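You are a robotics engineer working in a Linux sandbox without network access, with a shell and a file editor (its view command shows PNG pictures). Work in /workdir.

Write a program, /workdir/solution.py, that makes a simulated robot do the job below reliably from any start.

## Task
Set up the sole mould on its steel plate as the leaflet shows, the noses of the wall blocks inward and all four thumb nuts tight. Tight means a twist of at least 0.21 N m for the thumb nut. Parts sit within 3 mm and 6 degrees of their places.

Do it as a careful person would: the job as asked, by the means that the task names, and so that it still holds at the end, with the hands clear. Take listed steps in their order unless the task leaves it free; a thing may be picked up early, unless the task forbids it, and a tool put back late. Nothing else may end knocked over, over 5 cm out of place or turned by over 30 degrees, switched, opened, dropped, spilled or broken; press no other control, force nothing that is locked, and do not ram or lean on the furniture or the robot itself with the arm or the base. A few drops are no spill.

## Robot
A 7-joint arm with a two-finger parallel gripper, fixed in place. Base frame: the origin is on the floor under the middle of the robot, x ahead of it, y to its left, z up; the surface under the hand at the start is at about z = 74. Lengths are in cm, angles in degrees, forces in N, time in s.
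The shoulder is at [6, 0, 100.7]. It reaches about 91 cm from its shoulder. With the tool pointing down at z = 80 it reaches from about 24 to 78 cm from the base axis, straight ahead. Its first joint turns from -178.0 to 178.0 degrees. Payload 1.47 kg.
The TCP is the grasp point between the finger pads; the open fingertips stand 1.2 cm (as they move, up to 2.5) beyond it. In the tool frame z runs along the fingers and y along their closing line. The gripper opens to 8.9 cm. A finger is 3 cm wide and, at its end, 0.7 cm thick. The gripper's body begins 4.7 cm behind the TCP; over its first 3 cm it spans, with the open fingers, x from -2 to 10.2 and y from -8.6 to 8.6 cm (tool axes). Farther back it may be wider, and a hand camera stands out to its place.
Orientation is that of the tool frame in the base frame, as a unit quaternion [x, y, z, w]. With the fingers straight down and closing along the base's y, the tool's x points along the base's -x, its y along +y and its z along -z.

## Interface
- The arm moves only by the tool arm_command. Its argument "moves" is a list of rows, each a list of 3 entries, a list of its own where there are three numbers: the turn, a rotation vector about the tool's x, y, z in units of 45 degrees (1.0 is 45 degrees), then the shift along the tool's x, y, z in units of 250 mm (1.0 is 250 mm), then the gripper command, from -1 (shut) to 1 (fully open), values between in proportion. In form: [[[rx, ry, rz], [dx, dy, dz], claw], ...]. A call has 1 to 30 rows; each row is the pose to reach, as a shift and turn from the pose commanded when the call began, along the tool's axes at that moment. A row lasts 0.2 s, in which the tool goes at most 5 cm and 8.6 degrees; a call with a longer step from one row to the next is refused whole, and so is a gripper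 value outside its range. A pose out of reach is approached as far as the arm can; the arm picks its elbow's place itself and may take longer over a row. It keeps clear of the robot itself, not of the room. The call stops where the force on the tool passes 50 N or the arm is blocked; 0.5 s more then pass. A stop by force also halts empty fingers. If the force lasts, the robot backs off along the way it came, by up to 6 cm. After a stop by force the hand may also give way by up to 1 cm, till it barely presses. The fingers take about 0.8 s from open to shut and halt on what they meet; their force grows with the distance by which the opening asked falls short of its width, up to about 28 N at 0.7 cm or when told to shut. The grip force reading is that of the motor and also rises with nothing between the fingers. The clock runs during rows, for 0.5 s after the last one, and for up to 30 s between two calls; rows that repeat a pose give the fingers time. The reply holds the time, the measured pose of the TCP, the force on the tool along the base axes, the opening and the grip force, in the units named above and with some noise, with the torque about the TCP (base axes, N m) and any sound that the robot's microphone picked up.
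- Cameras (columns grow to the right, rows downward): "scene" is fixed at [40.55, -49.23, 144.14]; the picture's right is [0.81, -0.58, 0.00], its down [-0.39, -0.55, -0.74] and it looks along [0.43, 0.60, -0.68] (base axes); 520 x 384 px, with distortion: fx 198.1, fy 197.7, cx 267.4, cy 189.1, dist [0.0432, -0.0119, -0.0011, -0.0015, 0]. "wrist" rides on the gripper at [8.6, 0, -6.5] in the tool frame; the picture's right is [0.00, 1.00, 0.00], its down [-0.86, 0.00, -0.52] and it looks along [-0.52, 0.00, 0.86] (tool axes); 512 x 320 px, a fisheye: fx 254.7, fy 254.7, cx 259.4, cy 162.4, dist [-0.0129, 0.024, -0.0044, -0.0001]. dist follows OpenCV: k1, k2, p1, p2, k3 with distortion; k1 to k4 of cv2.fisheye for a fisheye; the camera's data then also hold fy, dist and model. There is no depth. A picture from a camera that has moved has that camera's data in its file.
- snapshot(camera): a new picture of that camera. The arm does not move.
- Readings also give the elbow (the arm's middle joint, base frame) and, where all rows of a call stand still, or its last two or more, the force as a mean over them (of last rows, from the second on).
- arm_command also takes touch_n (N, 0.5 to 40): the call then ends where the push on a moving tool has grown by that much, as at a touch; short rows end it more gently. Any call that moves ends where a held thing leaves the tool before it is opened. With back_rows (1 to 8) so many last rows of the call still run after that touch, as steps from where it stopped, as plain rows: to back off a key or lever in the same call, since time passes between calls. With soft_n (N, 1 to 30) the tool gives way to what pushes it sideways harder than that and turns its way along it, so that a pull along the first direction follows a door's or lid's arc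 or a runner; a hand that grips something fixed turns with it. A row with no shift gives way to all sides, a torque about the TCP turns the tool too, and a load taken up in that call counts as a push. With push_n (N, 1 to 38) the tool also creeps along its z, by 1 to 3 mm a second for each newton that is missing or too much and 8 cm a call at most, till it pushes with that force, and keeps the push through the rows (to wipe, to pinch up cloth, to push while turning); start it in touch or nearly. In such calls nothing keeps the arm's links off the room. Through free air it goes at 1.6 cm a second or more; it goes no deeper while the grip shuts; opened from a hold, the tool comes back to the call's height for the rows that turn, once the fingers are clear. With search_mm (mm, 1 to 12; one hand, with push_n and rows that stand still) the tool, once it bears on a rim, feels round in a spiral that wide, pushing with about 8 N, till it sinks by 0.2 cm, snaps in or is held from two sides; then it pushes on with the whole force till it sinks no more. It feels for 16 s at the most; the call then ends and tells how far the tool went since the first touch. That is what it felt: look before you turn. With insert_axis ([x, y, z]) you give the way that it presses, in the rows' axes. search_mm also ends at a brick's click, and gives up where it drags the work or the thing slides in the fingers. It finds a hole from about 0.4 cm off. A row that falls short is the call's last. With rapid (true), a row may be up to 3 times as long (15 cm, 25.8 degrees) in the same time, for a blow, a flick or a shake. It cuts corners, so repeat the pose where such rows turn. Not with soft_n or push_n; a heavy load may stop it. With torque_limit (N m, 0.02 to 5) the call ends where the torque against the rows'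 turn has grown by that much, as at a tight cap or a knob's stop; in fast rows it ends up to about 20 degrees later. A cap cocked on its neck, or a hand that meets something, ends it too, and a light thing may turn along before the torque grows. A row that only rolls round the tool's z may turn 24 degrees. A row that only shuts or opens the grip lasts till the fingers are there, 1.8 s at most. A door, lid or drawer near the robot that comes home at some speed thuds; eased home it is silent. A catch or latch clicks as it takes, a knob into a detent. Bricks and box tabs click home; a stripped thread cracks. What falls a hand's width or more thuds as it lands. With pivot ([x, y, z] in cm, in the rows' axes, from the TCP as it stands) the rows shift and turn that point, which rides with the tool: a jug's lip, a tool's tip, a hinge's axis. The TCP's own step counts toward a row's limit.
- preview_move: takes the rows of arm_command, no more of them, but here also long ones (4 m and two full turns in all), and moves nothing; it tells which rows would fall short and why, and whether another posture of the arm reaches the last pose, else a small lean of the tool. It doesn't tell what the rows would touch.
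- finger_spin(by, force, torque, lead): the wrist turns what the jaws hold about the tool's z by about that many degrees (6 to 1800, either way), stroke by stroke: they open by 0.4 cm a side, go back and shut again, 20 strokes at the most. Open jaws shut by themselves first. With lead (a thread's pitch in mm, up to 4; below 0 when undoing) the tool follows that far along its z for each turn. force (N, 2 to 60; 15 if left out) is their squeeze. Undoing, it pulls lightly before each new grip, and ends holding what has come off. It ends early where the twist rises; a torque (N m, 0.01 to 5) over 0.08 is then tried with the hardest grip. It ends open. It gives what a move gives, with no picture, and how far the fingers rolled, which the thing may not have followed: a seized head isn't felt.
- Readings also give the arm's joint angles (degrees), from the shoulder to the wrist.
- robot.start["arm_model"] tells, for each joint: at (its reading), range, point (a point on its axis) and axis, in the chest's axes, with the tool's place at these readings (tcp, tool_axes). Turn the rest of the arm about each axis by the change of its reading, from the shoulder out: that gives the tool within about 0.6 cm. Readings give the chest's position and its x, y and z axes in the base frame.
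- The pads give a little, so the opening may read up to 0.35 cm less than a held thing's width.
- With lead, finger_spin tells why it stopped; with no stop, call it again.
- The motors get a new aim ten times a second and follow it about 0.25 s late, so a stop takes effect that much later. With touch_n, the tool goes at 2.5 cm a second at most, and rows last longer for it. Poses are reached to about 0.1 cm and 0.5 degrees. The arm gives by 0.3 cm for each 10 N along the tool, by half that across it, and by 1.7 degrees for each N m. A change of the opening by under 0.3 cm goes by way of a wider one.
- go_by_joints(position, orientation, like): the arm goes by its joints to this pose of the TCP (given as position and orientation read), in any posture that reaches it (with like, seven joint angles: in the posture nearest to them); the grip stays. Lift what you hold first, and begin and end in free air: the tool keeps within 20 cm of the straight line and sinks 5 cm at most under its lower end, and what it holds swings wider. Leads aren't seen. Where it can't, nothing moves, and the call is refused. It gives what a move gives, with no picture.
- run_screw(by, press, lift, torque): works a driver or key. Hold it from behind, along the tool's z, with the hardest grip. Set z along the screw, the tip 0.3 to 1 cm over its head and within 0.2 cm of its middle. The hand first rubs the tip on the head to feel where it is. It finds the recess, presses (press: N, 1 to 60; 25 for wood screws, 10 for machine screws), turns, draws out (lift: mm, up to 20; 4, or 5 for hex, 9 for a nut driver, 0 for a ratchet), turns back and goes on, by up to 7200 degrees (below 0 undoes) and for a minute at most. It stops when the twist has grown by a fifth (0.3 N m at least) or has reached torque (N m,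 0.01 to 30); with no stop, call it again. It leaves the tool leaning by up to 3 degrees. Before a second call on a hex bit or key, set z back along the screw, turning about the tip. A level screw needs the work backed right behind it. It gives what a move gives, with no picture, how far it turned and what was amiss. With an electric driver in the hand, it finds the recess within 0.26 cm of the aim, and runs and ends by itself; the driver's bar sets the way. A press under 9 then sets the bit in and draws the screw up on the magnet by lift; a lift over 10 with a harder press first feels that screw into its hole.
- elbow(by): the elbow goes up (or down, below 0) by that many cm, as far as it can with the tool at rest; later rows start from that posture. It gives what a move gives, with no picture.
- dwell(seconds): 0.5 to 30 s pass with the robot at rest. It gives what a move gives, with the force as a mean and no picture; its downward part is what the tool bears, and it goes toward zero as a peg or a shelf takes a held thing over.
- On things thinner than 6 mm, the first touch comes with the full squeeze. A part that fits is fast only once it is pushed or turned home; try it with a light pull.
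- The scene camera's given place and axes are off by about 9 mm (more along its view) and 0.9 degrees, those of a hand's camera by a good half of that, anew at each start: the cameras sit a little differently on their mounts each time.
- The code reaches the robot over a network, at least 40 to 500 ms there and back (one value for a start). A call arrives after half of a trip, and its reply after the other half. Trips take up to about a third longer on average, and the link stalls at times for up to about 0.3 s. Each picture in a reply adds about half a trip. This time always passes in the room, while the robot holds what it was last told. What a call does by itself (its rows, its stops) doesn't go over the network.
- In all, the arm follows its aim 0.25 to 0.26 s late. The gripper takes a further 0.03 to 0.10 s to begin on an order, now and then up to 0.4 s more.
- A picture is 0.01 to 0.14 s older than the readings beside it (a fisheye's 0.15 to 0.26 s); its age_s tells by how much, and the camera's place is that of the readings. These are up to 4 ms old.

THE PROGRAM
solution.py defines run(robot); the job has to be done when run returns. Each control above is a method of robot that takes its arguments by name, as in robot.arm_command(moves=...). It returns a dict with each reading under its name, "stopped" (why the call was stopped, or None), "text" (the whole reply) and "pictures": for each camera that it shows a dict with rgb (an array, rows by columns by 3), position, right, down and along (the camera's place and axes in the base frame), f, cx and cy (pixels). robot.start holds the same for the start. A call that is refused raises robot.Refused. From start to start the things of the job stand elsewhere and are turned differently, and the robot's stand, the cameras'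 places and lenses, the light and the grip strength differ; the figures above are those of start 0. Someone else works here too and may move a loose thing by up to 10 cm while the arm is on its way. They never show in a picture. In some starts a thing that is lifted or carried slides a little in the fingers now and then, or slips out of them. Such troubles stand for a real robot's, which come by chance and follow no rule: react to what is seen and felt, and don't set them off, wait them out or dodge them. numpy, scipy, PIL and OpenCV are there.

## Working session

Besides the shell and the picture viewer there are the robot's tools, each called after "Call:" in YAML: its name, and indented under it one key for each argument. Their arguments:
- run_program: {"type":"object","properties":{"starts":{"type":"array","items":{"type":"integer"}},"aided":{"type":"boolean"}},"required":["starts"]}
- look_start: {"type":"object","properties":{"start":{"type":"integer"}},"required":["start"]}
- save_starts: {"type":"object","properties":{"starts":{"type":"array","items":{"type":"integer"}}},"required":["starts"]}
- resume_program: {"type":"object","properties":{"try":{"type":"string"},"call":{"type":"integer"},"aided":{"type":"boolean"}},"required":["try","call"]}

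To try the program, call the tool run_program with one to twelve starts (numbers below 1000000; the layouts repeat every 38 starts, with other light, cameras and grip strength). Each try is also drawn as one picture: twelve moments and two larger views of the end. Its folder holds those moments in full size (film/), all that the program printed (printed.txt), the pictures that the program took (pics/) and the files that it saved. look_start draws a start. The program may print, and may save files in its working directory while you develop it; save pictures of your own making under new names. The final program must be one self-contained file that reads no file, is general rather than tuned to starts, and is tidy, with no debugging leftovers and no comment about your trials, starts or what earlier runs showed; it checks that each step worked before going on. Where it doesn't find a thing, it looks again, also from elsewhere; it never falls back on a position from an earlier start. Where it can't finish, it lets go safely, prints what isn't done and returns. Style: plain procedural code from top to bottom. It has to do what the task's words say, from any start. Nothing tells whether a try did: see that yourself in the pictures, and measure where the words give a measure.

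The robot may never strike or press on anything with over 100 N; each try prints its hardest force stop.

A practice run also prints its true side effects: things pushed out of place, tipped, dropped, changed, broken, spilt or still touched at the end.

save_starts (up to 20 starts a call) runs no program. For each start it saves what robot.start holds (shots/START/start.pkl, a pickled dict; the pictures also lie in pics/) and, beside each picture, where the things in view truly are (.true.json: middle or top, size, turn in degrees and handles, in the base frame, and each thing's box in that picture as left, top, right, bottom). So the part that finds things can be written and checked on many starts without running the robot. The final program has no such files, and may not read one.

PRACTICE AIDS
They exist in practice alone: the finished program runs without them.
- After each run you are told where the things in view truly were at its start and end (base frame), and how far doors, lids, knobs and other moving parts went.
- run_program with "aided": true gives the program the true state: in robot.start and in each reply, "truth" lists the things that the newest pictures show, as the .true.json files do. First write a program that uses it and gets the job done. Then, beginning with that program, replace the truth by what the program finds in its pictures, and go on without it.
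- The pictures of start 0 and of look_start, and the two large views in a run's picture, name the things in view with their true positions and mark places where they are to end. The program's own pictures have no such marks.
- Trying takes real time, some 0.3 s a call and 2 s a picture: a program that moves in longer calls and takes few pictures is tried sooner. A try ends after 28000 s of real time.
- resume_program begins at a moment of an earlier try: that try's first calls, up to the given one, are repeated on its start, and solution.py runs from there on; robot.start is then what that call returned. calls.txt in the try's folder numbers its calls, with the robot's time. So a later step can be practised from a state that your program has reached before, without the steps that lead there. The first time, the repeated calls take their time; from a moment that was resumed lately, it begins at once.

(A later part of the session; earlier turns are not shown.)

```bash
cd /workdir && cat src/4_*.py src/5_*.py
```

```text
# ---------------------------------------------------------------- moving

SHOULDER = np.array([6.0, 0.0, 100.7])
UPPER_ARM, FOREARM = 29.77, 35.12
FULL_GAP = 8.9
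EASY_SPAN = 62.5
FULL_SPAN = 64.5
CLEAR_HEIGHT = BENCH_Z + 16
DOWN = twist([0, 0, 0, 0, 180, 0])


def note(job, reply):
    job['reading'] = reply
    job['tool'] = np.eye(4)
    job['tool'][:3, :3], job['tool'][:3, 3] = Rotation.from_quat(reply['orientation']).as_matrix(), reply['position']
    if job['held'] is not None and (reply['finger_gap'] < 0.8 or 'left the tool' in (reply['stopped'] or '')):
        raise Slipped
    return reply


def look(job):
    picture = job['robot'].snapshot(camera='wrist')['pictures']['wrist']
    view = make_view(picture, job['reading']['finger_gap'], job['mount'])
    job['tool'] = view['tool']
    return view


def azimuth(point):
    return np.degrees(np.arctan2(point[1], point[0] - SHOULDER[0]))


def radius_of(point):
    return norm(point[:2] - SHOULDER[:2])


def to_polar(tool):
    """A tool pose as radius and azimuth about the shoulder, height, roll (about that of the last joint) and lean."""
    level = pose(yaw=-azimuth(tool[:3, 3])) @ tool
    axis = np.cross([0, 0, -1], level[:3, 2])
    lean = axis * tilt_of(tool) / max(norm(axis), 1e-9)
    roll = -yaw_of(twist([0, 0, 0, *-lean]) @ level)
    return np.array([radius_of(tool[:3, 3]), azimuth(tool[:3, 3]), tool[2, 3], roll, lean[0], lean[1]])


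def from_polar(polar):
    radius, bearing, z, roll, lean_x, lean_y = polar
    return pose(*SHOULDER[:2], 0, bearing) @ twist([radius, 0, z, lean_x, lean_y, 0]) @ pose(yaw=180 - roll) @ DOWN


def wrist_of(tool):
    """Where the wrist is, from the shoulder, at this tool pose."""
    flange = apply(tool, [0, 0, -24.7]) - SHOULDER
    across = flange - (flange @ tool[:3, 2]) * tool[:3, 2]
    return flange - 7.6 * across / norm(across)


def span(tool):
    """How far the arm must stretch for this tool pose; the straight arm spans 64.9."""
    return norm(wrist_of(tool))


def wrist_bend(tool):
    """About how far the wrist is bent down at this tool pose; near 0 it would flip over."""
    wrist = wrist_of(tool)
    inner = np.arccos(np.clip((wrist @ wrist + FOREARM ** 2 - UPPER_ARM ** 2) / (2 * norm(wrist) * FOREARM), -1, 1))
    lean = np.arcsin(tool[:2, 2] @ wrist[:2] / norm(wrist[:2]))
    return 77.25 + np.degrees(np.arcsin(wrist[2] / norm(wrist)) - inner - lean)


def leaned_into_reach(tool, point, limit):
    """The tool pose, leaned outward about this point as little as lets the arm span it."""
    axis = pose(yaw=azimuth(point))[:3, 1]
    for angle in np.arange(0, 45, 0.25):
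        leaned = turned_about(point, -angle * axis) @ tool
        if span(leaned) <= limit:
            break
    return leaned


def raised(tool, height):
    """The tool pose that much higher, drawn toward the shoulder where the arm would not span it."""
    tool = pose(z=height) @ tool
    while span(tool) > FULL_SPAN:
        tool[:3, 3] -= 0.1 * pose(yaw=azimuth(tool[:3, 3]))[:3, 0]
    return tool


def command(job, poses, **options):
    """Run through these tool poses in one call."""
    steps = [untwist(inv(job['tool']) @ tool) for tool in poses]
    claw = 2 * job['opening'] / FULL_GAP - 1
    moves = [[(step[3:] / 45).tolist(), (step[:3] / 25).tolist(), float(claw)] for step in steps]
    return note(job, job['robot'].arm_command(moves=moves, **options))


def straight(job, goal, step=2.0, **options):
    """A short move along a line."""
    start, change = job['tool'], untwist(inv(job['tool']) @ goal)
    count = int(min(28, max(1, np.ceil(norm(change[:3]) / step), np.ceil(norm(change[3:]) / 6))))
    return command(job, [start @ twist(change * k / count) for k in [*range(1, count + 1), count]], **options)


def empty_hand_lift(tool):
    """How much an empty hand at this pose must rise to pass over everything."""
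    return max(0, CLEAR_HEIGHT - tool[2, 3])


def travel(job, goal, lift):
    """A move round the shoulder, raised by lift(pose), that keeps the last joint within its range."""
    for _ in range(6):
        start, end = to_polar(job['tool']), to_polar(goal)
        joint = job['reading']['joint angles'][6]
        start[3] = joint + wrap(start[3] - joint)
        for count in range(1, 200):
            shares = np.r_[0, np.cumsum(np.minimum(np.minimum(np.arange(1, count + 1), np.arange(count, 0, -1)), 3))]
            path = [from_polar(start + (end - start) * share / shares[-1]) for share in shares[1:]]
            path = [job['tool']] + [raised(tool, lift(tool)) for tool in path]
            steps = np.array([untwist(inv(a) @ b) for a, b in zip(path, path[1:])])
            if norm(steps[:, :3], axis=1).max() < 4.5 and norm(steps[:, 3:], axis=1).max() < 8:
                break
        if command(job, (path[1:] + path[-1:])[:22])['stopped']:
            return False
        if count < 22:
            return True
    return False


def untwine(job):
    """In free air, bring an arm whose elbow has wandered sideways back into its plain posture."""
    joints, polar = job['reading']['joint angles'], to_polar(job['tool'])
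    if abs(joints[2]) > 20 or abs(joints[4]) > 80:
        plain = [polar[1], joints[1], 0, joints[3], 0, wrist_bend(job['tool']), polar[3]]
        try:
            note(job, job['robot'].go_by_joints(position=job['tool'][:3, 3].tolist(), like=np.array(plain).tolist(),
                                                orientation=Rotation.from_matrix(job['tool'][:3, :3]).as_quat().tolist()))
        except job['robot'].Refused:
            note(job, job['robot'].elbow(by=12))
        print('   untwine', np.round(joints), np.round(plain), np.round(job['reading']['joint angles']), DEV['n'])  #D


def settle(job, goal, tolerance=0.06):
    """Take up what is left of the way to a nearby goal; tells whether the tool is about there."""
    for attempt in range(4):
        left = untwist(inv(job['tool']) @ goal)
        if attempt == 3 or norm(left[:3]) < tolerance and norm(left[3:]) < 7 * tolerance:
            return norm(left[:3]) < 0.4 and norm(left[3:]) < 2
        straight(job, goal)


def go(job, goal, lift=empty_hand_lift):
    """Rise by lift(pose), cross over short of the bench's back, and come down to the goal."""
    for extra in (0, 5):
        if lift(job['tool']) + extra > 0.5:
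            straight(job, raised(job['tool'], lift(job['tool']) + extra), step=3)
        start, end = to_polar(job['tool']), to_polar(raised(goal, lift(goal) + extra))
        corners = [[job['inner'], *polar[1:]] for polar in (start, end)
                   if polar[0] > job['inner'] + 3 and abs(start[1] - end[1]) > 12]
        if all(travel(job, from_polar(polar), lift) for polar in corners + [end]):
            if job['held'] is None:
                untwine(job)
            if lift(goal) + extra > 0.05:
                straight(job, goal)
            return
    raise GiveUp('the way of the arm is blocked')


def set_opening(job, opening):
    job['opening'] = opening
    return command(job, [job['tool']] * 2)


def view_pose(target, distance, roll=0, lean=31):
    """A tool pose, leaned outward as near to lean as suits the arm, from which the camera has the target in its middle."""
    tools = []
    for angle in sorted(range(-10, 70), key=lambda angle: abs(angle - lean)):
        tools.append(from_polar([radius_of(target), azimuth(target), 0, roll, 0, -angle]))
        tools[-1][:3, 3] += target - apply(tools[-1] @ CAMERA_IN_TOOL, [0, 0, distance])
        if span(tools[-1]) < EASY_SPAN and wrist_bend(tools[-1]) > 18:
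            return tools[-1]
    return min(tools, key=span)


# ---------------------------------------------------------------- finding the plate and the parts

def bench_frame(job):
    """A frame on the bench under the plate's middle, with x along the plate and y away from the robot."""
    plate = job['plate']
    flip = 0 if plate[:2, 1] @ (plate[:3, 3] - SHOULDER)[:2] > 0 else 180
    return plate @ pose(z=-PLATE_THICKNESS, yaw=flip)


def beside_plate(job, points):
    """How far these points are from the plate, seen from above."""
    return norm(np.maximum(np.abs(apply(inv(job['plate']), points)[..., :2]) - PLATE_HALF, 0), axis=-1)


def distance_to(part, point):
    """How far a point lies outside the part's outline, seen from above (below 0 inside)."""
    outline = np.float32(apply(part['pose'], np.pad(KINDS[part['name']]['shape']['outline'], ((0, 0), (0, 1))))[:, :2])
    return -cv2.pointPolygonTest(outline, point[:2].tolist(), True)


def look_at(job, target, distance, roll=0, lean=31):
    job['opening'] = FULL_GAP
    go(job, view_pose(target, distance, roll, lean))
    return look(job)


def survey(job, shift=0):
    """Pictures of the whole bench; with a shift, from other places."""
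    frame = bench_frame(job)
    return [look_at(job, apply(frame, [x + shift, y, 0]), 35, 4 * shift) for x, y in SURVEY_SPOTS]


def locate_plate(job):
    """Find the plate, calibrate the camera's mount on all that is seen, and measure the plate; gives views and features."""
    for bearing in (12, 40, -20, 70, -50):
        views = [look_at(job, apply(pose(*SHOULDER[:2], 0, bearing), [52, 0, BENCH_Z]), 42)]
        job['plate'], score = find_plate(views[0], np.arange(0, 360, 4))
        print('PLATE', untwist(job['plate']).round(1), score)  #D
        if score < 0.3:
            continue
        close = [look_at(job, job['plate'][:3, 3], distance, roll, lean) for roll, lean, distance in
                 [(0, 31, 26), (-60, 0, 28), (-130, 0, 26), (-90, 25, 30), (0, 0, 24), (90, 25, 30), (130, 0, 26), (60, 0, 28)]]
        job['plate'], score = find_plate(close[0], yaw_of(job['plate']) + np.arange(-8, 8.1))
        if score < 0.4:
            continue
        views += close + survey(job)
        pairs = match_features(views)
        job['mount'] = calibrate_mount(pairs)
        for view in views:
            view['camera'] = view['given'] @ job['mount']
        rough, _ = find_plate(close[0], yaw_of(job['plate']) + np.arange(-4, 4.1, 0.5))
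        fits = [fit(close, PLATE, rough @ pose(yaw=yaw), [1, 1, 0.5, 0, 0, 3], reaches=(4, 3, 2, 1.5, 1.5))
                for yaw in (0, 180)]
        job['plate'], support = max(fits, key=lambda result: result[1])
        print('PLATE', untwist(job['plate']).round(2), score, [round(f[1], 2) for f in fits], untwist(job['mount']).round(2))  #D
        if support > 0.55:
            return views, triangulate(pairs, job['mount'])
    raise GiveUp('the mould plate was not found')


def find_on_bench(job, views, name, frame, half, count):
    """Well-fitting parts of this name that stand upright beside the plate."""
    found = [part for z in KINDS[name].get('lies_at', [0])
             for part in find_upright(views, name, frame @ pose(z=z), half, count)]
    if len(views) < 5: print('   FIND', name, [(f['pose'][:3, 3].round(1).tolist(), round(float(f['score']), 2), round(float(f['support']), 2)) for f in found])  #D
    return [part for part in found if part['score'] > 0.38 and part['support'] > 0.55
            and radius_of(part['pose'][:3, 3]) < 95 and beside_plate(job, part['pose'][:3, 3]) > 0.5]


def list_loose_parts(job, views):
    """List what still lies on the bench: the best matches that do not overlap."""
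    wanted = {name: sum(step[0] == name for step in job['to do']) for name in KINDS}
    found = [part for name, count in wanted.items() if count
             for part in find_on_bench(job, views, name, bench_frame(job), (64, 40), count + 3)]
    job['loose'] = []
    for part in sorted(found, key=lambda part: -part['score'] * part['support']):
        if wanted[part['name']] and all(distance_to(other, part['pose'][:3, 3]) > 1 for other in job['loose']):
            job['loose'].append(part)
            wanted[part['name']] -= 1
    print('LOOSE', [(p['name'][:5], round(float(p['score']), 2), round(float(p['support']), 2)) for p in job['loose']], 'MISSING', {k: v for k, v in wanted.items() if v})  #D


def body_points(part):
    shape = KINDS[part['name']]['shape']
    top = np.pad(shape['face'][::11], ((0, 0), (0, 1)), constant_values=shape['height'])
    return apply(part['pose'], np.vstack([shape['points'], top]))


def map_bench(job):
    """Find the plate and the parts, the tall things to keep clear of, and the ground on which parts may be set down."""
    views, features = locate_plate(job)
    list_loose_parts(job, views)
    frame = bench_frame(job)
    corners = apply(frame, corners_of([*-PLATE_HALF, 0], [*PLATE_HALF, 0]))
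    bodies = np.vstack([corners] + [body_points(part) for part in job['loose']])
    tall = np.vstack([leaflet_points(features, frame), bin_points(views, frame)])
    job['tall'] = tall[KDTree(bodies[:, :2]).query(tall[:, :2])[0] > 2.5]
    job['rests'] = np.vstack([corners] + [body_points(part) for part in job['loose'] if 'lies_at' in KINDS[part['name']]])
    job['ground'] = cv2.convexHull(np.float32(bodies[:, :2]))
    job['inner'] = radius_of(frame[:3, 3]) + 9


def find_again(job, part):
    """Look for a part round the place where it was; one that is not there is struck from the list."""
    job['loose'] = [other for other in job['loose'] if other is not part]
    spot, views = np.r_[part['pose'][:2, 3], bench_frame(job)[2, 3]], []
    for distance, roll, lean in [(28, 0, 31), (28, 70, 10), (28, -70, 10)]:
        views.append(look_at(job, spot, distance, roll, lean))
        found = [new for new in find_on_bench(job, views, part['name'], pose(*spot), (16, 16), 4)
                 if all(distance_to(other, new['pose'][:3, 3]) > 0.5 for other in job['loose'])]
        if any(new['support'] > 0.75 for new in found):
            break
    else:
        tumbled = find_anyhow(views, part['name'], spot, (16, 16), job['loose'] + job['placed'])
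        found = tumbled if all(new['support'] + 0.15 < other['support'] for new in found for other in tumbled) and tumbled else found
    job['loose'] += sorted(found, key=lambda new: -new['score'] * new['support'])[:1]


def search_bench(job, name, shift):
    """Survey the whole bench anew for a missing part, however it lies."""
    views = survey(job, shift)
    list_loose_parts(job, views)
    if all(part['name'] != name for part in job['loose']):
        found = []
        for x, y in [(0, 0), *SURVEY_SPOTS]:
            spot = apply(bench_frame(job), [x, y, 0])
            nearest = sorted(views, key=lambda view: norm(apply(view['camera'], [0, 0, 35]) - spot))[:3]
            found += find_anyhow(nearest, name, spot, (18, 18), job['loose'] + job['placed'])
        for part in sorted(found, key=lambda part: -part['score'] * part['support'])[:1]:
            find_again(job, part)
```

```bash
cd /workdir && cat src/6_*.py src/7_*.py; cat tools/dev_tail.py build.sh
```

```text
# ---------------------------------------------------------------- choosing a grasp

MOST_LEAN = 42


def obstacles(job, without=None):
    """Points on the plate and on all parts but one."""
    top = np.mgrid[-17:17.1:0.5, -10:10.1:0.5, 0:1].reshape(3, -1).T
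    return np.vstack([apply(job['plate'], np.vstack([top, PLATE['points']]))]
                     + [body_points(part) for part in job['loose'] + job['placed'] if part is not without])


def clearance(tool, gap, points):
    """The least distance of the hand from these points (below 0 where one is inside it)."""
    local = apply(inv(tool), points)
    local[:, 1] = np.abs(local[:, 1])
    least = 10.0
    for low, high in hand_boxes(gap):
        beyond = np.maximum(low - local, local - high)
        least = (norm(np.maximum(beyond, 0), axis=1) + np.minimum(beyond.max(1), 0)).min(initial=least)
    return least


def stays_above(tool, gap, z):
    """Whether the fingertips stay just above this height, and the rest of the hand well above it."""
    lowest = [apply(tool, corners_of(low * [1, 0, 1] - high * [0, 1, 0], high))[:, 2].min() for low, high in hand_boxes(gap)]
    return lowest[0] > z + 0.1 and min(lowest[2:]) > z + 1.5


def between_tips(shape, x, y, yaw, lean, tips, short):
    """For a grip that leans about its closing line and falls short: the frame between the fingertips, the width
    gripped, and the angle at which the fingers meet the part's sides."""
    sine = np.sin(np.radians(lean))
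    frame = pose(x, y, 0, yaw) @ twist([short * np.sign(lean) - 1.4 * sine, 0, tips + 1.5 * abs(sine), 0, lean, 0])
    local = apply(inv(frame), shape['points'])
    within = (np.abs(local[:, 0]) < 1.5) & (np.abs(local[:, 1]) < 3.9) & (local[:, 2] > 0)
    if not within.any():
        return frame, 0, 90
    across, facing = local[within, 1], shape['outward'][within] @ frame[:2, 1]
    square = min(facing[across > across.max() - 0.1].max(), -facing[across < across.min() + 0.1].min())
    return frame @ pose(y=(across.min() + across.max()) / 2) @ DOWN, np.ptp(across), np.degrees(np.arccos(min(square, 1)))


@cache
def holds_of(name):
    """The ways to hold a part. With a direct one it can be put in its place; a skew one turns it as the fingers shut."""
    kind, holds = KINDS[name], []
    for key in product(kind['grips'], (0, 180), range(-90, 91, 6), (0, 1.2), (0, 18, -18)):
        grip, flip, lean, short, skew = key
        if (short or skew) and not (kind['period'] and 24 <= abs(lean) <= MOST_LEAN):
            continue
        direct = abs(lean) <= 12 and grip == kind['grips'][0] if kind['period'] else lean == 0
        tips = kind['tips'] if direct else min(kind['tips'], 0.4)
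        (shut, width, wedge), (coming, wide, _), (leaving, _, _) = (
            between_tips(kind['shape'], *grip[:2], grip[2] + flip + turn, angle, tips, short)
            for turn, angle in [(0, lean), (skew, lean), (0, np.clip(lean, -MOST_LEAN, MOST_LEAN))])
        tcp = pose(z=-tip_length(width))
        if 1 < width and wide < 7.6 and (direct or wedge < 52) and stays_above(leaving @ tcp, width, 0):
            cost = abs(lean) / 4 if direct else abs(lean) / 15 + max(0, abs(lean) - MOST_LEAN) / 5 + wedge / 15
            holds.append(dict(key=key, hold=coming @ tcp, shut=shut @ tcp, width=width, wide=wide, direct=direct,
                              cost=cost + 1.5 * short + abs(skew) / 4))
    return holds


def strain(job, tool, limit):
    """A cost for the arm's posture at this tool pose and for its nearness to tall things; infinite out of reach."""
    if tool[2, 2] > -np.cos(np.radians(MOST_LEAN + 3)) or span(tool) > limit:
        return np.inf
    roll = abs(to_polar(tool)[3])
    if roll > 166 - 0.6 * tilt_of(tool) or wrist_bend(tool) < 13 + 0.25 * tilt_of(tool):
        return np.inf
    return (roll / 150) ** 4 + 0.3 * max(0, span(tool) - EASY_SPAN) + 3 * max(0, 3 - clearance(tool, 6, job['tall']))


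def same_places(kind, place):
    """All poses that are this place for a part of this kind."""
    return [place @ pose(yaw=yaw) for yaw in range(0, 360, kind['period'] or 45)]


def plan_grasps(job, part, place):
    """Ways to grip a part, each with a cost. Those with a target take it to its place, the others only set it aside."""
    around = obstacles(job, part)
    around = around[norm(around[:, :2] - part['pose'][:2, 3], axis=1) < 20]
    upright, bench = part['pose'][2, 2] > 0.9999, bench_frame(job)[2, 3]
    plans = []
    for way, back in product(holds_of(part['name']), [0] if upright else [0, 0.4, 0.8, 1.2]):
        hold, wide = way['hold'] @ pose(z=-back), way['wide']
        tool = part['pose'] @ hold
        cost = way['cost'] + strain(job, tool, FULL_SPAN - 0.1) + 4 * back + 10 * abs(tool[2, 1])
        if cost == np.inf or way['key'] in part['failed'] or not stays_above(tool, way['width'], bench):
            continue
        room, spare = max((min(0.5, clearance(tool, wide + spare, around)), spare) for spare in (1.8, 1.4, 1.0))
        cost += 30 * (0.5 - room) + 2 * (1.8 - spare)
        plan = dict(way, part=part, hold=hold, shut=way['shut'] @ pose(z=-back), opening=min(FULL_GAP, wide + spare),
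                    target=None, cost=cost + 12 + 0.5 * norm(way['key'][0][:2]))
        for target in same_places(KINDS[part['name']], place) if upright and way['direct'] else []:
            tool = leaned_into_reach(target @ hold, target[:3, 3], FULL_SPAN)
            total = cost + strain(job, tool, FULL_SPAN) + 2 * norm(untwist(inv(tool) @ target @ hold)[3:])
            total -= 2 * min(6, max(0, radius_of(target[:3, 3]) - 70.5) * 2.2)
            if total < plan['cost']:
                plan.update(target=target, cost=total)
        plans.append(plan)
    return plans


def free_spot(job, part, hold, place):
    """A pose on the bench, in easy reach, to which this hold can bring a part and from which it can be fitted."""
    kind, frame = KINDS[part['name']], bench_frame(job)
    around = KDTree(np.vstack([obstacles(job, part), job['tall'], job['rests']])[:, :2])
    fitting = [way['hold'] for way in holds_of(part['name']) if way['direct'] and way['key'][2] == 0][:2]
    fitting = [other for other in fitting
               if any(abs(to_polar(target @ other)[3]) < 160 for target in same_places(kind, place))]
    rim = kind['shape']['points'][::7]
    spots = [frame @ pose(x, y) for x in np.arange(-50, 50.1, 2.5) for y in np.arange(-30, 15.1, 2.5)]
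    spots = [spot for spot in spots if 42 < radius_of(spot[:3, 3]) < 67
             and cv2.pointPolygonTest(job['ground'], spot[:2, 3].tolist(), True) > 2]
    room = min(kind['shape']['radius'], 6) + 4
    spots.sort(key=lambda spot: 8 * max(0, room - around.query(spot[:2, 3])[0]) + norm((spot - part['pose'])[:2, 3]))
    poses = [spot @ pose(yaw=yaw) for spot in spots[:40] for yaw in range(0, 360, 15)]
    return min(poses, key=lambda spot: strain(job, spot @ hold, EASY_SPAN)
               + min(strain(job, spot @ other, EASY_SPAN) for other in fitting)
               + abs(to_polar(spot @ hold)[4]) / 15 + 3 * max(0, 3.5 - around.query(apply(spot, rim)[:, :2])[0].min())
               + norm((spot - part['pose'])[:2, 3]) / 15)


# ---------------------------------------------------------------- picking up and setting down

def measure(job, part, slack):
    """Fit a lying part anew in a fresh picture; tells whether it is still there."""
    kind = KINDS[part['name']]
    placed, support = fit([look(job)], kind['shape'], part['pose'], [slack, slack, 0, 0, 0, 8 * slack * bool(kind['period'])],
                          pose(*part['pose'][:3, 3]), (6, 4, 3, 2, 1.5))
    print('   measure', untwist(inv(part['pose']) @ placed)[[0, 1, 5]].round(2), round(support, 2), DEV['n'], true_offset(part['name'], placed))  #D
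    if support > 0.45:
        part['pose'] = placed
    return support > 0.45


def backed_off(tool, distance):
    """The tool pose moved as nearly upward as the way between its fingers allows."""
    way = np.array([0, 0, 1]) - tool[2, 1] * tool[:3, 1]
    return raised(pose(*distance * way / norm(way)) @ tool, 0)


def pick_up(job, plan):
    """Grip a part as planned; tells whether it is held."""
    part = plan['part']
    kind = KINDS[part['name']]
    job['opening'] = plan['opening']
    go(job, backed_off(part['pose'] @ plan['hold'], 10))
    if not measure(job, part, 0.6):
        return False
    above = np.ptp(body_points(part)[:, 2]) + 1.0
    straight(job, backed_off(part['pose'] @ plan['hold'], above), step=2.5)
    if not measure(job, part, 0.3):
        return False
    goal = part['pose'] @ plan['hold']
    settle(job, backed_off(goal, above), 0.12)
    straight(job, goal, step=0.5, touch_n=5)
    print('   at grasp', untwist(inv(goal) @ job['tool']).round(2), job['reading']['stopped'])  #D
    there = job['tool'][2, 3] < goal[2, 3] + 0.3 if job['reading']['stopped'] else settle(job, goal, 0.1)
    if not there or not max(1, plan['width'] - (0.7 if plan['direct'] else 1.3)) < set_opening(job, 0)['finger_gap'] < plan['wide'] + 0.6:
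        print('   NO GRIP', there, job['reading']['finger_gap'], round(plan['width'], 2))  #D
        part['failed'].append(plan['key'])
        set_opening(job, plan['opening'])
        straight(job, backed_off(job['tool'], above))
        return False
    held = inv(job['tool']) @ goal @ inv(plan['shut'])
    held[1, 3] = inv(plan['shut'])[1, 3]
    view = look(job)
    seen, support = fit([view], kind['shape'], view['tool'] @ held, [0.2, 0.2, 0, 0, 0, 3 * bool(kind['period'])])
    job['held'] = inv(view['tool']) @ seen
    print('   held', untwist(job['held'] @ plan['shut']).round(2), round(support, 2), DEV['n'], job['reading']['finger_gap'], round(plan['width'], 2), true_offset(part['name'], seen, view['tool']))  #D
    return True


def measure_held(job, part):
    """Fit the part in the fingers anew; tells whether it still sits about as it was gripped."""
    shape, view = KINDS[part['name']]['shape'], look(job)
    start = view['tool'] @ job['held']
    seen, support = fit([view], shape, start, [0.2, 0.02, 0, 0, 0, 0.5], view['tool'])
    fits = [fit([view], shape, view['tool'] @ twist([x, 0, z, 0, pitch, 0]) @ job['held'], [0.4, 0.02, 0.3, 0.3, 5, 0.5],
                view['tool'], (6, 4, 3, 2, 1.5))
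            for x, z, pitch in [(0, 0, 0), (0, 0.4, 0), (0, 0.8, 0), (-0.5, 0, 0), (0, 0, 10), (0, 0, -10)]]
    slid, better = max(fits, key=lambda result: result[1])
    middle = [0, 0, shape['height'] / 2]
    shift = norm(project(view, apply(slid, middle)) - project(view, apply(start, middle)))
    print('   hold', untwist(inv(view['tool']) @ seen @ inv(job['held']))[[0, 5]].round(2), round(support, 2), untwist(inv(view['tool']) @ slid @ inv(job['held']))[[0, 2, 4]].round(2), round(better, 2), 'px', round(shift, 1), DEV['n'], job['reading']['finger_gap'], true_offset(part['name'], start, view['tool']))  #D
    steady = better < support + 0.2 or shift < 3 and tilt_of(inv(start) @ slid) < 5
    job['held'] = inv(view['tool']) @ (seen if steady else slid)
    return steady


def tool_for(job, target):
    """The tool pose that puts the held part at the target."""
    return leaned_into_reach(target @ inv(job['held']), target[:3, 3], FULL_SPAN + 0.2)


def height_over(job, target):
    return (job['tool'] @ job['held'])[2, 3] - target[2, 3]


def carry(job, part, target):
    """Bring the held part to a pose in free air: just over the parts on the bench, and over the studs near the plate."""
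    def lift(tool):
        points = apply(tool @ job['held'], KINDS[part['name']]['shape']['points'][::9])
        return max(0, job['plate'][2, 3] + np.interp(beside_plate(job, points).min(), (4, 10), (6.2, 3)) - points[:, 2].min())

    go(job, tool_for(job, target), lift)


def let_go(job, width):
    job['held'] = None
    set_opening(job, min(FULL_GAP, width + 1.0))
    straight(job, raised(job['tool'], 7), step=2.5)


def set_aside(job, part, place):
    """Set the held part down upright, or near enough to fall upright, where the hand can grip it from above."""
    fingers = job['held'][2, :3]
    axis = np.cross(fingers, [0, 0, -1])
    tipped = twist([0, 0, 0, *axis / (norm(axis) + 1e-9) * max(0, np.degrees(np.arccos(-fingers[2].clip(-1, 1))) - MOST_LEAN)])
    spot = free_spot(job, part, tipped @ inv(job['held']), place)
    resting = spot @ pose(z=-body_points(dict(part, pose=tipped))[:, 2].min()) @ tipped
    carry(job, part, pose(z=3.5) @ resting)
    measure_held(job, part)
    settle(job, tool_for(job, pose(z=3) @ resting), 0.15)
    straight(job, tool_for(job, pose(z=-0.6) @ resting), step=0.4, touch_n=4)
    print('   set down', untwist(inv(resting) @ job['tool'] @ job['held']).round(2), to_polar(job['tool']).round(), DEV['n'])  #D
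    part.update(pose=spot, failed=[])
    let_go(job, job['reading']['finger_gap'] + 0.4)


def lower_into(job, part, target):
    """Lower the held part onto its pins or stud, feeling for them if need be; tells whether it is down."""
    kind = KINDS[part['name']]
    entry, rest = kind['entry'], kind.get('rests_at', 0)
    carry(job, part, pose(z=entry + 1.2) @ target)
    for _ in range(3):
        if not measure_held(job, part):
            return False
        settle(job, tool_for(job, pose(z=entry + 0.2) @ target))
        print('   hover', untwist(inv(target) @ job['tool'] @ job['held']).round(2))  #D
        straight(job, tool_for(job, pose(z=rest - 0.3) @ target), step=0.2, soft_n=1.5, touch_n=5 if rest else 12)
        print('   down', untwist(inv(target) @ job['tool'] @ job['held']).round(2), job['reading']['wrist_force'], DEV['n'])  #D
        if height_over(job, target) > rest + 0.25:
            command(job, [job['tool']] * 3, push_n=8 if rest else 12, search_mm=4)
            print('   search', untwist(inv(target) @ job['tool'] @ job['held']).round(2), job['reading']['wrist_force'], DEV['n'], (job['reading']['stopped'] or '')[:120])  #D
        if height_over(job, target) < rest + 0.25:
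            return True
        straight(job, raised(job['tool'], entry + 1.2 - height_over(job, target)), step=0.5)
    return False


# ---------------------------------------------------------------- the job

NUT_TORQUE = 0.30


def tighten(job, target):
    """Spin the held nut down its stud; tells whether it got tight on the cover."""
    held, job['held'] = job['held'], None
    for _ in range(6):
        before = job['tool'][2, 3]
        reply = note(job, job['robot'].finger_spin(by=1800, lead=1.25, torque=NUT_TORQUE))
        height = (job['tool'] @ held)[2, 3] - target[2, 3]
        print('   spin', untwist(inv(target) @ job['tool'] @ held).round(2), DEV['n'], reply['finger_gap'], extra(reply))  #D
        if 'twist' in (reply['stopped'] or ''):
            return height < 0.3
        if height < -0.6 or height > 0.3 and job['tool'][2, 3] > before - 0.1:
            return False
    return False


def sits_right(job, name, target):
    """Whether a picture shows a part of this name at its place."""
    kind = KINDS[name]
    view = look(job)
    for top in (True, False):  #D
        seen, support = fit([view], kind['shape'], target, [0.2, 0.2, 0.2, 3, 3, 2 * bool(kind['period'])], top_only=top)  #D
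        flat, support2 = fit([view], kind['shape'], target, [0.1, 0.1, 0, 0, 0, 1 * bool(kind['period'])], top_only=top)  #D
        print('   placed', untwist(inv(target) @ seen).round(2), round(support, 2), untwist(inv(target) @ flat)[[0, 1, 5]].round(2), round(support2, 2), DEV['n'], true_offset(name, target))  #D
    return True


def bring(job, plan, place):
    """Pick a part up and put it in its place, or set it aside for a better grip; tells whether it is in its place."""
    part, target = plan['part'], plan['target']
    if not pick_up(job, plan):
        find_again(job, part)
        return False
    if target is None or not lower_into(job, part, target):
        set_aside(job, part, place)
        return False
    fast = part['name'] != 'thumb nut' or tighten(job, target)
    part['pose'] = target
    let_go(job, plan['width'])
    if fast and sits_right(job, part['name'], target):
        job['loose'] = [other for other in job['loose'] if other is not part]
        job['placed'].append(part)
        return True
    find_again(job, part)
    return False


def fit_part(job, name, place):
    """Get a part of this name into its place, whatever it takes."""
    shifts = [8, -8]
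    for _ in range(12):
        parts = [part for part in job['loose'] if part['name'] == name]
        plans = [plan for part in parts for plan in plan_grasps(job, part, place)]
        if not plans and not shifts:
            raise GiveUp(f'the {name} cannot be gripped where it lies' if parts else f'no {name} was found')
        if not plans:
            search_bench(job, name, shifts.pop())
            continue
        plan = min(plans, key=lambda plan: plan['cost'] + norm((plan['part']['pose'] - place)[:2, 3]) / 30)
        print(name, plan['part']['pose'][:3, 3].round(1), 'r', radius_of(plan['part']['pose'][:3, 3]).round(1), 'tilt', round(tilt_of(plan['part']['pose'])), plan['key'], round(plan['cost'], 1), 'direct' if plan['target'] is not None else 'fetch', DEV['n'])  #D
        try:
            if bring(job, plan, place):
                return
        except Slipped:
            plan['part']['pose'], job['held'] = job['tool'] @ job['held'], None
            print('   SLIPPED', untwist(inv(job['plate']) @ plan['part']['pose']).round(1), DEV['n'], job['reading']['stopped'])  #D
            find_again(job, plan['part'])
    raise GiveUp(f'the {name} does not go into its place')


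def run(robot):
    job = dict(robot=robot, mount=np.eye(4), opening=FULL_GAP, inner=np.inf, held=None, loose=[], placed=[])
    job['to do'] = [(name, place) for name, kind in KINDS.items() for place in kind['places']]
    DEV['J'] = job  #D
    note(job, robot.start)
    map_bench(job)
    while job['to do']:
        name, place = job['to do'][0]
        checkpoint(job)  #D
        fit_part(job, name, job['plate'] @ place)
        job['to do'].pop(0)
    look_at(job, job['plate'][:3, 3], 30)


import pickle, time, os, sys, traceback
np.set_printoptions(suppress=True, linewidth=200)
DEV = dict(views=[], truth={}, n=0, points={})
class Spy:
    def __init__(s, r): s.r = r; s.start = r.start; s.Refused = r.Refused; s.keep(r.start)
    def keep(s, reply):
        for t in reply.get('truth') or []:
            DEV['truth'][(t['name'], tuple(t['centre']))] = t
        if reply.get('truth'): DEV['last'] = reply['truth']
    def __getattr__(s, name):
        def call(**kw):
            reply = getattr(s.r, name)(**kw); DEV['n'] += 1; s.keep(reply)
            DEV.setdefault('log', []).append((DEV['n'], name, {k: v for k, v in kw.items() if k != 'moves'}, len(kw.get('moves', [])), {k: v for k, v in reply.items() if k not in ('pictures', 'truth')}))
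            if reply.get('stopped') and not ('as much as was asked' in reply['stopped'] or 'search_mm' in kw or name == 'finger_spin'): print('  #%d STOP' % DEV['n'], name, reply['stopped'][:200])
            if 'out of reach' in reply['text']: print('  #%d' % DEV['n'], extra(reply)[:170])
            if 'sound' in reply['text'] or 'heard' in reply['text']: print('  #%d' % DEV['n'], extra(reply)[:170])
            return reply
        return call
def extra(reply): return ' / '.join(l for l in reply['text'].split('\n') if not l.startswith(('t:', 'position', 'orientation', 'wrist_force', 'torque:', 'finger_gap', 'grasp_force', 'joint', 'elbow', 'chest')))
def plain(job): return pickle.loads(pickle.dumps({k: v for k, v in job.items() if k not in ('robot', 'reading')}))
def checkpoint(job): DEV['points'][DEV['n']] = plain(job)
def dump():
    DEV['job'] = plain(DEV.pop('J')); pickle.dump(DEV, open('dev.pkl', 'wb'))
_look = look
def look(job):
    v = _look(job)
    DEV['views'].append(dict(n=DEV['n'], picture=v['lens'], gap=job['reading']['finger_gap'], mount=job['mount'], joints=job['reading']['joint angles'], truth=DEV.get('last'), held=job.get('held')))
    return v
_run = run
def run(robot):
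    t = time.time()
    so = sys.stdout; sys.stdout = open('log.txt', 'w', buffering=1)
    try: _run(Spy(robot))
    except Exception as e:
        traceback.print_exc(file=sys.stdout); print('EXC', repr(e)[:200], file=so)
    finally: sys.stdout = so; dump(); print('real %.0f s, cpu %.0f s, %d calls' % (time.time() - t, time.process_time(), DEV['n']))
def true_offset(name, placed, axes=None):
    c = apply(placed, [0, 0, KINDS[name]['shape']['height'] / 2])
    ts = [t for t in DEV.get('last') or [] if t['name'] == name]
    if not ts: return ''
    t = min(ts, key=lambda t: norm(t['centre'] - c)); d = np.array(t['centre']) - c
    if norm(d) > 12: return ''
    per = KINDS[name]['period'] or 1
    return 'TRUE %s yaw %.0f tilt %s' % ((d @ (placed if axes is None else axes)[:3, :3]).round(1), (t.get('yaw', 0) - yaw_of(placed) + 45) % 90 - 45 if per > 1 else 0, t.get('tilt'))
_checkpoint = checkpoint
def checkpoint(job):
    _checkpoint(job)
    if len(job['to do']) <= DEV.get('leave', 0): raise SystemError('dev stop')
#!/bin/bash
# build.sh [final]
cd /workdir
if [ "$1" = final ]; then cat src/[1-8]*.py | grep -v '#D$' > solution.py; else cat src/[1-8]*.py tools/dev_tail.py > solution.py; fi
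python3 -c "import ast;ast.parse(open('solution.py').read())" && wc -l solution.py
```

```bash
cd /workdir && ls runs | tail -30 && grep -n "thumb nut \[" -A14 runs/015_start16/log.txt | cut -c1-330 | head -90; cat tools/exp.sh tools/off.py; cat tools/pics.py tools/log.py
```

```text
003_start3
004_start3
005_start3
006_start3
007_start3
008_start12
008_start16
008_start2
008_start5
009_start12
010_start12
011_start12
012_start16
012_start2
012_start5
013_start2
014_start12
014_start5
015_start0
015_start1
015_start12
015_start13
015_start14
015_start16
015_start2
015_start3
015_start4
015_start5
015_start6
015_start7
158:thumb nut [ 55.8 -46.8  74.1] r 68.3 tilt 0 ((0, 0, 45), 180, 0, 0, 0) 0.0 direct 369
159-   measure [ 0.06 -0.04 -0.  ] 0.99 374 TRUE [-0.1  0.  -0.1] yaw 0 tilt 0
160-   measure [-0.02  0.03 -0.  ] 0.92 376 TRUE [-0.1 -0.  -0.1] yaw 0 tilt 0
161-   at grasp [ 0.   -0.11 -0.13  0.19  0.18 -0.07] None
162-   held [-0.11  0.03  0.04  0.15  0.07  0.07] 0.91 380 2.82 2.69 TRUE [ 0.  -0.1  0. ] yaw 0 tilt 0
163-   hold [-0.02  0.  ] 0.96 [-0.14  0.12 -0.2 ] 0.96 px 0.4 384 2.82 TRUE [-0.1 -0.   0. ] yaw 0 tilt 1
164-   hover [ 0.07  0.05  1.49 -0.1   0.05 -0.  ]
165-   down [-0.03  0.03  1.16 -0.21  0.1  -0.  ] [-1.1, 0.5, -0.1] 388
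166-   search [-0.02 -0.01  0.72 -1.03  0.23 -0.15] [-0.1, -0.2, -0.3] 389 stopped in row 3: it sank and bears again, or is held from two sides; the commanded pose is now the measured one
167-   spin [  0.04   0.08   0.44  -0.14   2.24 179.33] 390 4.21 mean force: [-0.02, -0.15, -0.26] / fingers rolled: 1080.0 / strokes: 7
168-   spin [  0.01   0.1    0.3    0.85   1.39 179.23] 391 3.92 mean force: [-0.05, -0.05, 0.05] / fingers rolled: 900.0 / strokes: 6
169-   spin [ -0.13  -0.08   0.31  -0.82   0.12 -12.63] 392 4.07 mean force: [-0.13, 0.15, 0.03] / fingers rolled: 184.0 / strokes: 5 / stopped: the twist at the wrist rose to the torque asked for
170:   FIND thumb nut [([48.3, -26.5, 74.1], 0.49, 0.38)]
171:   FIND thumb nut [([48.3, -26.7, 74.1], 0.49, 0.34)]
172:   FIND thumb nut [([48.2, -26.6, 74.1], 0.49, 0.35)]
173:   ANYHOW thumb nut [ 48.5 -27.1  79.1   1.6  -0.2 -15.9] tilt 2 [(0.7, 0.95), (0.7, 0.96), (0.7, 0.94), (0.69, 0.96), (0.69, 0.95), (0.7, 0.95), (0.69, 0.95), (0.56, 0.61)] 1
174:thumb nut [38.5 14.8 74.1] r 35.7 tilt 0 ((0, 0, 105), 180, 0, 0, 0) 0.0 direct 401
175-   measure [ 0.01  0.06 -0.  ] 0.88 404 TRUE [-0.1 -0.  -0.1] yaw 0 tilt 0
176-   measure [ 0.01 -0.07 -0.  ] 0.86 406 TRUE [-0.1  0.  -0.1] yaw 0 tilt 0
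177-   at grasp [-0.02  0.11  0.13  0.07  0.25 -0.2 ] None
178-   held [ 0.04  0.   -0.05 -0.27  0.19 -0.28] 0.81 411 2.76 2.69 TRUE [ 0.  -0.1  0. ] yaw 0 tilt 0
179-   hold [-0.01 -0.  ] 0.85 [-0.09  0.04  1.09] 0.98 px 0.1 415 2.76 TRUE [-0.1 -0.1  0. ] yaw 0 tilt 0
180-   hover [-0.05  0.04  1.52  0.19  0.15 -0.33]
181-   down [-0.02 -0.01  1.51  0.04  0.2  -0.47] [-0.9, 0.9, 0.5] 419
182-   search [ 0.1   0.21  1.21  0.5   0.3  -0.69] [2.2, -0.1, 5.1] 420 
183-   hold [-0.29 -0.  ] 0.69 [-0.06 -0.23  0.03] 0.94 px 4.3 422 2.6 TRUE [ 0.  -0.  -0.2] yaw 0 tilt 0
184-   hold [0. 0.] 1.0 [ 0.05 -0.05  0.5 ] 1.0 px 0.2 425 2.6 TRUE [ 0.1 -0.1  0. ] yaw 0 tilt 1
185-   set down [-0.06  0.09 -0.05  0.16  0.15 -0.13] [42. 27. 77. 37.  0. -0.] 427
186:thumb nut [43.8 19.  74.1] r 42.3 tilt 0 ((0, 0, 135), 180, 0, 0, 0) 0.0 direct 429
187-   measure [-0.06  0.23  0.  ] 0.85 433 TRUE [-0.1 -0.1 -0.1] yaw 0 tilt 0
188-   measure [ 0.   -0.02  0.  ] 0.82 435 TRUE [-0.1 -0.1 -0.1] yaw 0 tilt 0
189-   at grasp [ 0.04  0.06 -0.2  -0.23 -0.04 -0.08] None
190-   held [-0.02  0.01  0.01 -0.09 -0.13 -0.05] 0.83 439 2.75 2.69 TRUE [ 0.  -0.1  0. ] yaw 0 tilt 0
191-   hold [-0.02  0.  ] 0.98 [-0.05  0.    0.73] 0.98 px 0.3 443 2.75 TRUE [ 0.  -0.1  0. ] yaw 0 tilt 1
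192-   hover [ 0.01 -0.03  1.51 -0.09  0.25 -0.13]
193-   down [ 0.06 -0.07  1.47 -0.19  0.3  -0.13] [-0.6, -0.5, 1.0] 447
194-   search [-0.06 -0.11  1.3   0.42  0.26 -0.75] [-1.9, -3.8, 7.5] 448 
195-   hold [-0.26  0.  ] 0.71 [-0.02 -0.19 -0.94] 0.92 px 3.6 450 2.58 TRUE [ 0.  -0.  -0.1] yaw 0 tilt 0
196-   hold [0. 0.] 0.82 [-0.01 -0.01  0.66] 0.94 px 0.1 454 2.58 TRUE [ 0.1 -0.   0. ] yaw 0 tilt 1
197-   set down [ 0.07  0.07 -0.05 -0.05  0.06  0.23] [42. 26. 77.  6.  0. -1.] 456
198:thumb nut [43.8 19.  74.1] r 42.3 tilt 0 ((0, 0, 135), 180, 0, 0, 0) 0.0 direct 458
199-   measure [0.01 0.16 0.  ] 0.86 462 TRUE [ 0.  -0.1 -0.1] yaw 0 tilt 0
200-   measure [ 0.04 -0.04  0.  ] 0.9 464 TRUE [-0.  -0.  -0.1] yaw 0 tilt 0
201-   at grasp [ 0.01 -0.03  0.03  0.25 -0.07  0.28] None
202-   held [ 0.    0.02 -0.02  0.21  0.15 -0.28] 0.81 468 2.62 2.69 TRUE [ 0. -0.  0.] yaw 0 tilt 0
203-   hold [-0.01 -0.  ] 0.96 [-0.04 -0.01  1.01] 1.0 px 0.2 472 2.62 TRUE [ 0.  -0.1  0.1] yaw 0 tilt 0
204-   hover [-0.05  0.02  1.5   0.17  0.16  0.35]
205-   down [-0.05  0.    1.51  0.17  0.16  0.45] [0.4, -0.9, -0.9] 476
206-   search [-0.17 -0.02  1.5   0.37  0.31  0.31] [-0.7, 0.0, 7.5] 477 
207-   hold [-0.01 -0.  ] 0.96 [ 0.01 -0.04  0.67] 0.96 px 0.1 479 2.54 TRUE [0.  0.  0.1] yaw 0 tilt 0
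208-   hover [-0.01 -0.02  1.47  0.28 -0.15 -0.27]
209-   down [ 0.02 -0.09  1.48  0.02 -0.16 -0.16] [0.1, 0.0, -0.1] 483
210-   search [-0.12 -0.02  1.5   0.02  0.1   1.18] [-0.7, 4.4, 8.3] 484 
211-   hold [-0.01  0.  ] 1.0 [ 0.04 -0.06  0.36] 1.0 px 0.2 486 2.54 TRUE [ 0.  -0.1  0.1] yaw 0 tilt 1
212-   hover [ 0.06 -0.01  1.48  0.02 -0.16 -0.06]
--
217:thumb nut [43.8 19.  74.1] r 42.3 tilt 0 ((0, 0, 0), 0, 0, 0, 0) 0.0 direct 501
218-   measure [-0.06  0.2   0.  ] 0.89 505 TRUE [-0.1 -0.  -0.1] yaw 0 tilt 0
219-   measure [ 0.01 -0.02  0.  ] 0.83 507 TRUE [-0.1 -0.  -0.1] yaw 0 tilt 0
220-   at grasp [ 0.06 -0.1   0.08 -0.25  0.04 -0.33] None
221-   held [-0.07  0.01 -0.04 -0.15 -0.29 -0.03] 0.84 511 2.61 2.7 TRUE [ 0.1 -0.   0. ] yaw 0 tilt 1
222-   hold [-0.02  0.  ] 0.98 [-0.03 -0.    0.21] 0.98 px 0.3 515 2.61 TRUE [-0. -0.  0.] yaw 0 tilt 1
223-   hover [-0.08  0.01  1.5  -0.01  0.14  0.1 ]
224-   down [-0.06  0.03  1.5  -0.11  0.1   0.06] [-1.2, -0.5, 0.9] 519
225-   search [-0.1   0.02  1.48 -0.12  0.47  0.21] [2.2, 1.3, 6.4] 520 
226-   hold [-0.  0.] 1.0 [ 0.06 -0.07  0.22] 1.0 px 0.1 522 2.56 TRUE [ 0.  -0.   0.1] yaw 0 tilt 0
227-   hover [ 0.02  0.03  1.48 -0.12  0.1  -0.3 ]
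228-   down [ 0.08  0.05  1.48 -0.08 -0.   -0.3 ] [-0.1, -0.3, 0.6] 526
229-   search [ 0.04  0.15  1.47 -0.23  0.43  0.1 ] [3.0, 1.2, 5.4] 527 
230-   hold [-0.01  0.  ] 1.0 [ 0.03 -0.05  0.33] 1.0 px 0.2 529 2.56 TRUE [ 0.1 -0.1 -0. ] yaw 0 tilt 0
231-   hover [ 0.02  0.05  1.46  0.07 -0.07  0.1 ]
--
236:thumb nut [43.8 19.  74.1] r 42.3 tilt 0 ((0, 0, 15), 0, 0, 0, 0) 0.0 direct 543
237-   measure [-0.23  0.03 -0.  ] 0.82 547 TRUE [ 0.  -0.1 -0.1] yaw 0 tilt 0
238-   measure [ 0.06 -0.   -0.  ] 0.94 549 TRUE [-0.  -0.1 -0.1] yaw 0 tilt 0
239-   at grasp [-0.1   0.03 -0.07  0.07  0.25  0.05] None
240-   held [-0.02  0.01 -0.01 -0.25  0.07 -0.16] 0.81 555 2.75 2.69 TRUE [ 0.1 -0.  -0. ] yaw 0 tilt 1
#!/bin/bash
# exp.sh RUN CALL file.py : job = last checkpoint at or before CALL
cd /workdir; ./build.sh >/dev/null
cat >> solution.py <<F

def _run(robot):
    old = pickle.load(open('/workdir/runs/$1/dev.pkl', 'rb'))
    job = dict(old['points'][max(n for n in old['points'] if n <= $2)], robot=robot); DEV['J'] = job; DEV['n'] = $2
    last = [v for v in old['views'] if v['n'] <= $2][-1]; job['held'] = last['held']
    if 'orientation' in robot.start: note(job, robot.start)
    else: note(job, [r for n, _, _, _, r in old['log'] if n <= $2 and 'orientation' in r][-1])
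    if job['reading']['grasp_force'] > 10: job['opening'] = 0
$(sed 's/^/    /' $3)
F
import glob,pickle,time,sys
exec(''.join(open(f).read() for f in sorted(glob.glob('/workdir/src/[1-7]*.py'))))
DEV=dict(n=0)
np.set_printoptions(suppress=True,linewidth=200)
def load(run):
    D=pickle.load(open(glob.glob(f'/workdir/runs/{run}')[0]+'/dev.pkl','rb'))
    V=[dict(make_view(v['picture'],v['gap'],D['job']['mount']),n=v['n'],gap=v['gap'],truth=v['truth']) for v in D['views']]
    return D,V
def draw(view,items=(),sc=2,crop=None):
    im=cv2.resize(view['lens']['rgb'][:,:,::-1],None,fx=sc,fy=sc,interpolation=cv2.INTER_CUBIC)
    for shape,P in items:
        ch=visible_edges(shape,apply(inv(P),view['camera'][:3,3])); uv=project(view,apply(P,shape['points'][ch]))
        uv=uv[sample(view['clear'],*uv.T)>.5]
        for q in (uv+.5)*sc-.5: cv2.circle(im,tuple(np.int32(q*16)),10,(255,0,255),-1,cv2.LINE_AA,4)
    if crop: im=im[int(crop[1]*sc):int(crop[3]*sc),int(crop[0]*sc):int(crop[2]*sc)].copy()
    cv2.putText(im,str(view.get('n')),(5,20),0,0.6,(0,255,255),2)
    return im
def sheet(ims,nc=2):
    ims=list(ims)
    while len(ims)%nc: ims.append(ims[0]*0)
    cv2.imwrite('/workdir/tmp/a.png',np.vstack([np.hstack(ims[i:i+nc]) for i in range(0,len(ims),nc)]))
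exec(open('/workdir/tools/off.py').read())
D=pickle.load(open(f'/workdir/runs/{sys.argv[1]}/dev.pkl','rb')); ns=[int(a) for a in sys.argv[3:]]; sc=float(sys.argv[2])
ims=[]
for n in ns:
    v=min(D['views'],key=lambda v:abs(v['n']-n)); ims.append(draw(dict(lens=v['picture'],n=v['n']),sc=sc))
sheet(ims,min(len(ims),int(3/sc) or 1))
import pickle,sys,numpy as np
D=pickle.load(open(f'/workdir/runs/{sys.argv[1]}/dev.pkl','rb')); a,b=int(sys.argv[2]),int(sys.argv[3])
for n,name,kw,rows,r in D['log']:
    if a<=n<=b and name!='snapshot':
        print(n,name[:7],kw or '',rows,'t',r.get('t'),r.get('position'),'F',r.get('wrist_force'),'g',r.get('finger_gap'),'J',np.round(r.get('joint angles',[])).astype(int).tolist(), r['text'] if len(sys.argv)>4 else (r['stopped'] or ''))
```

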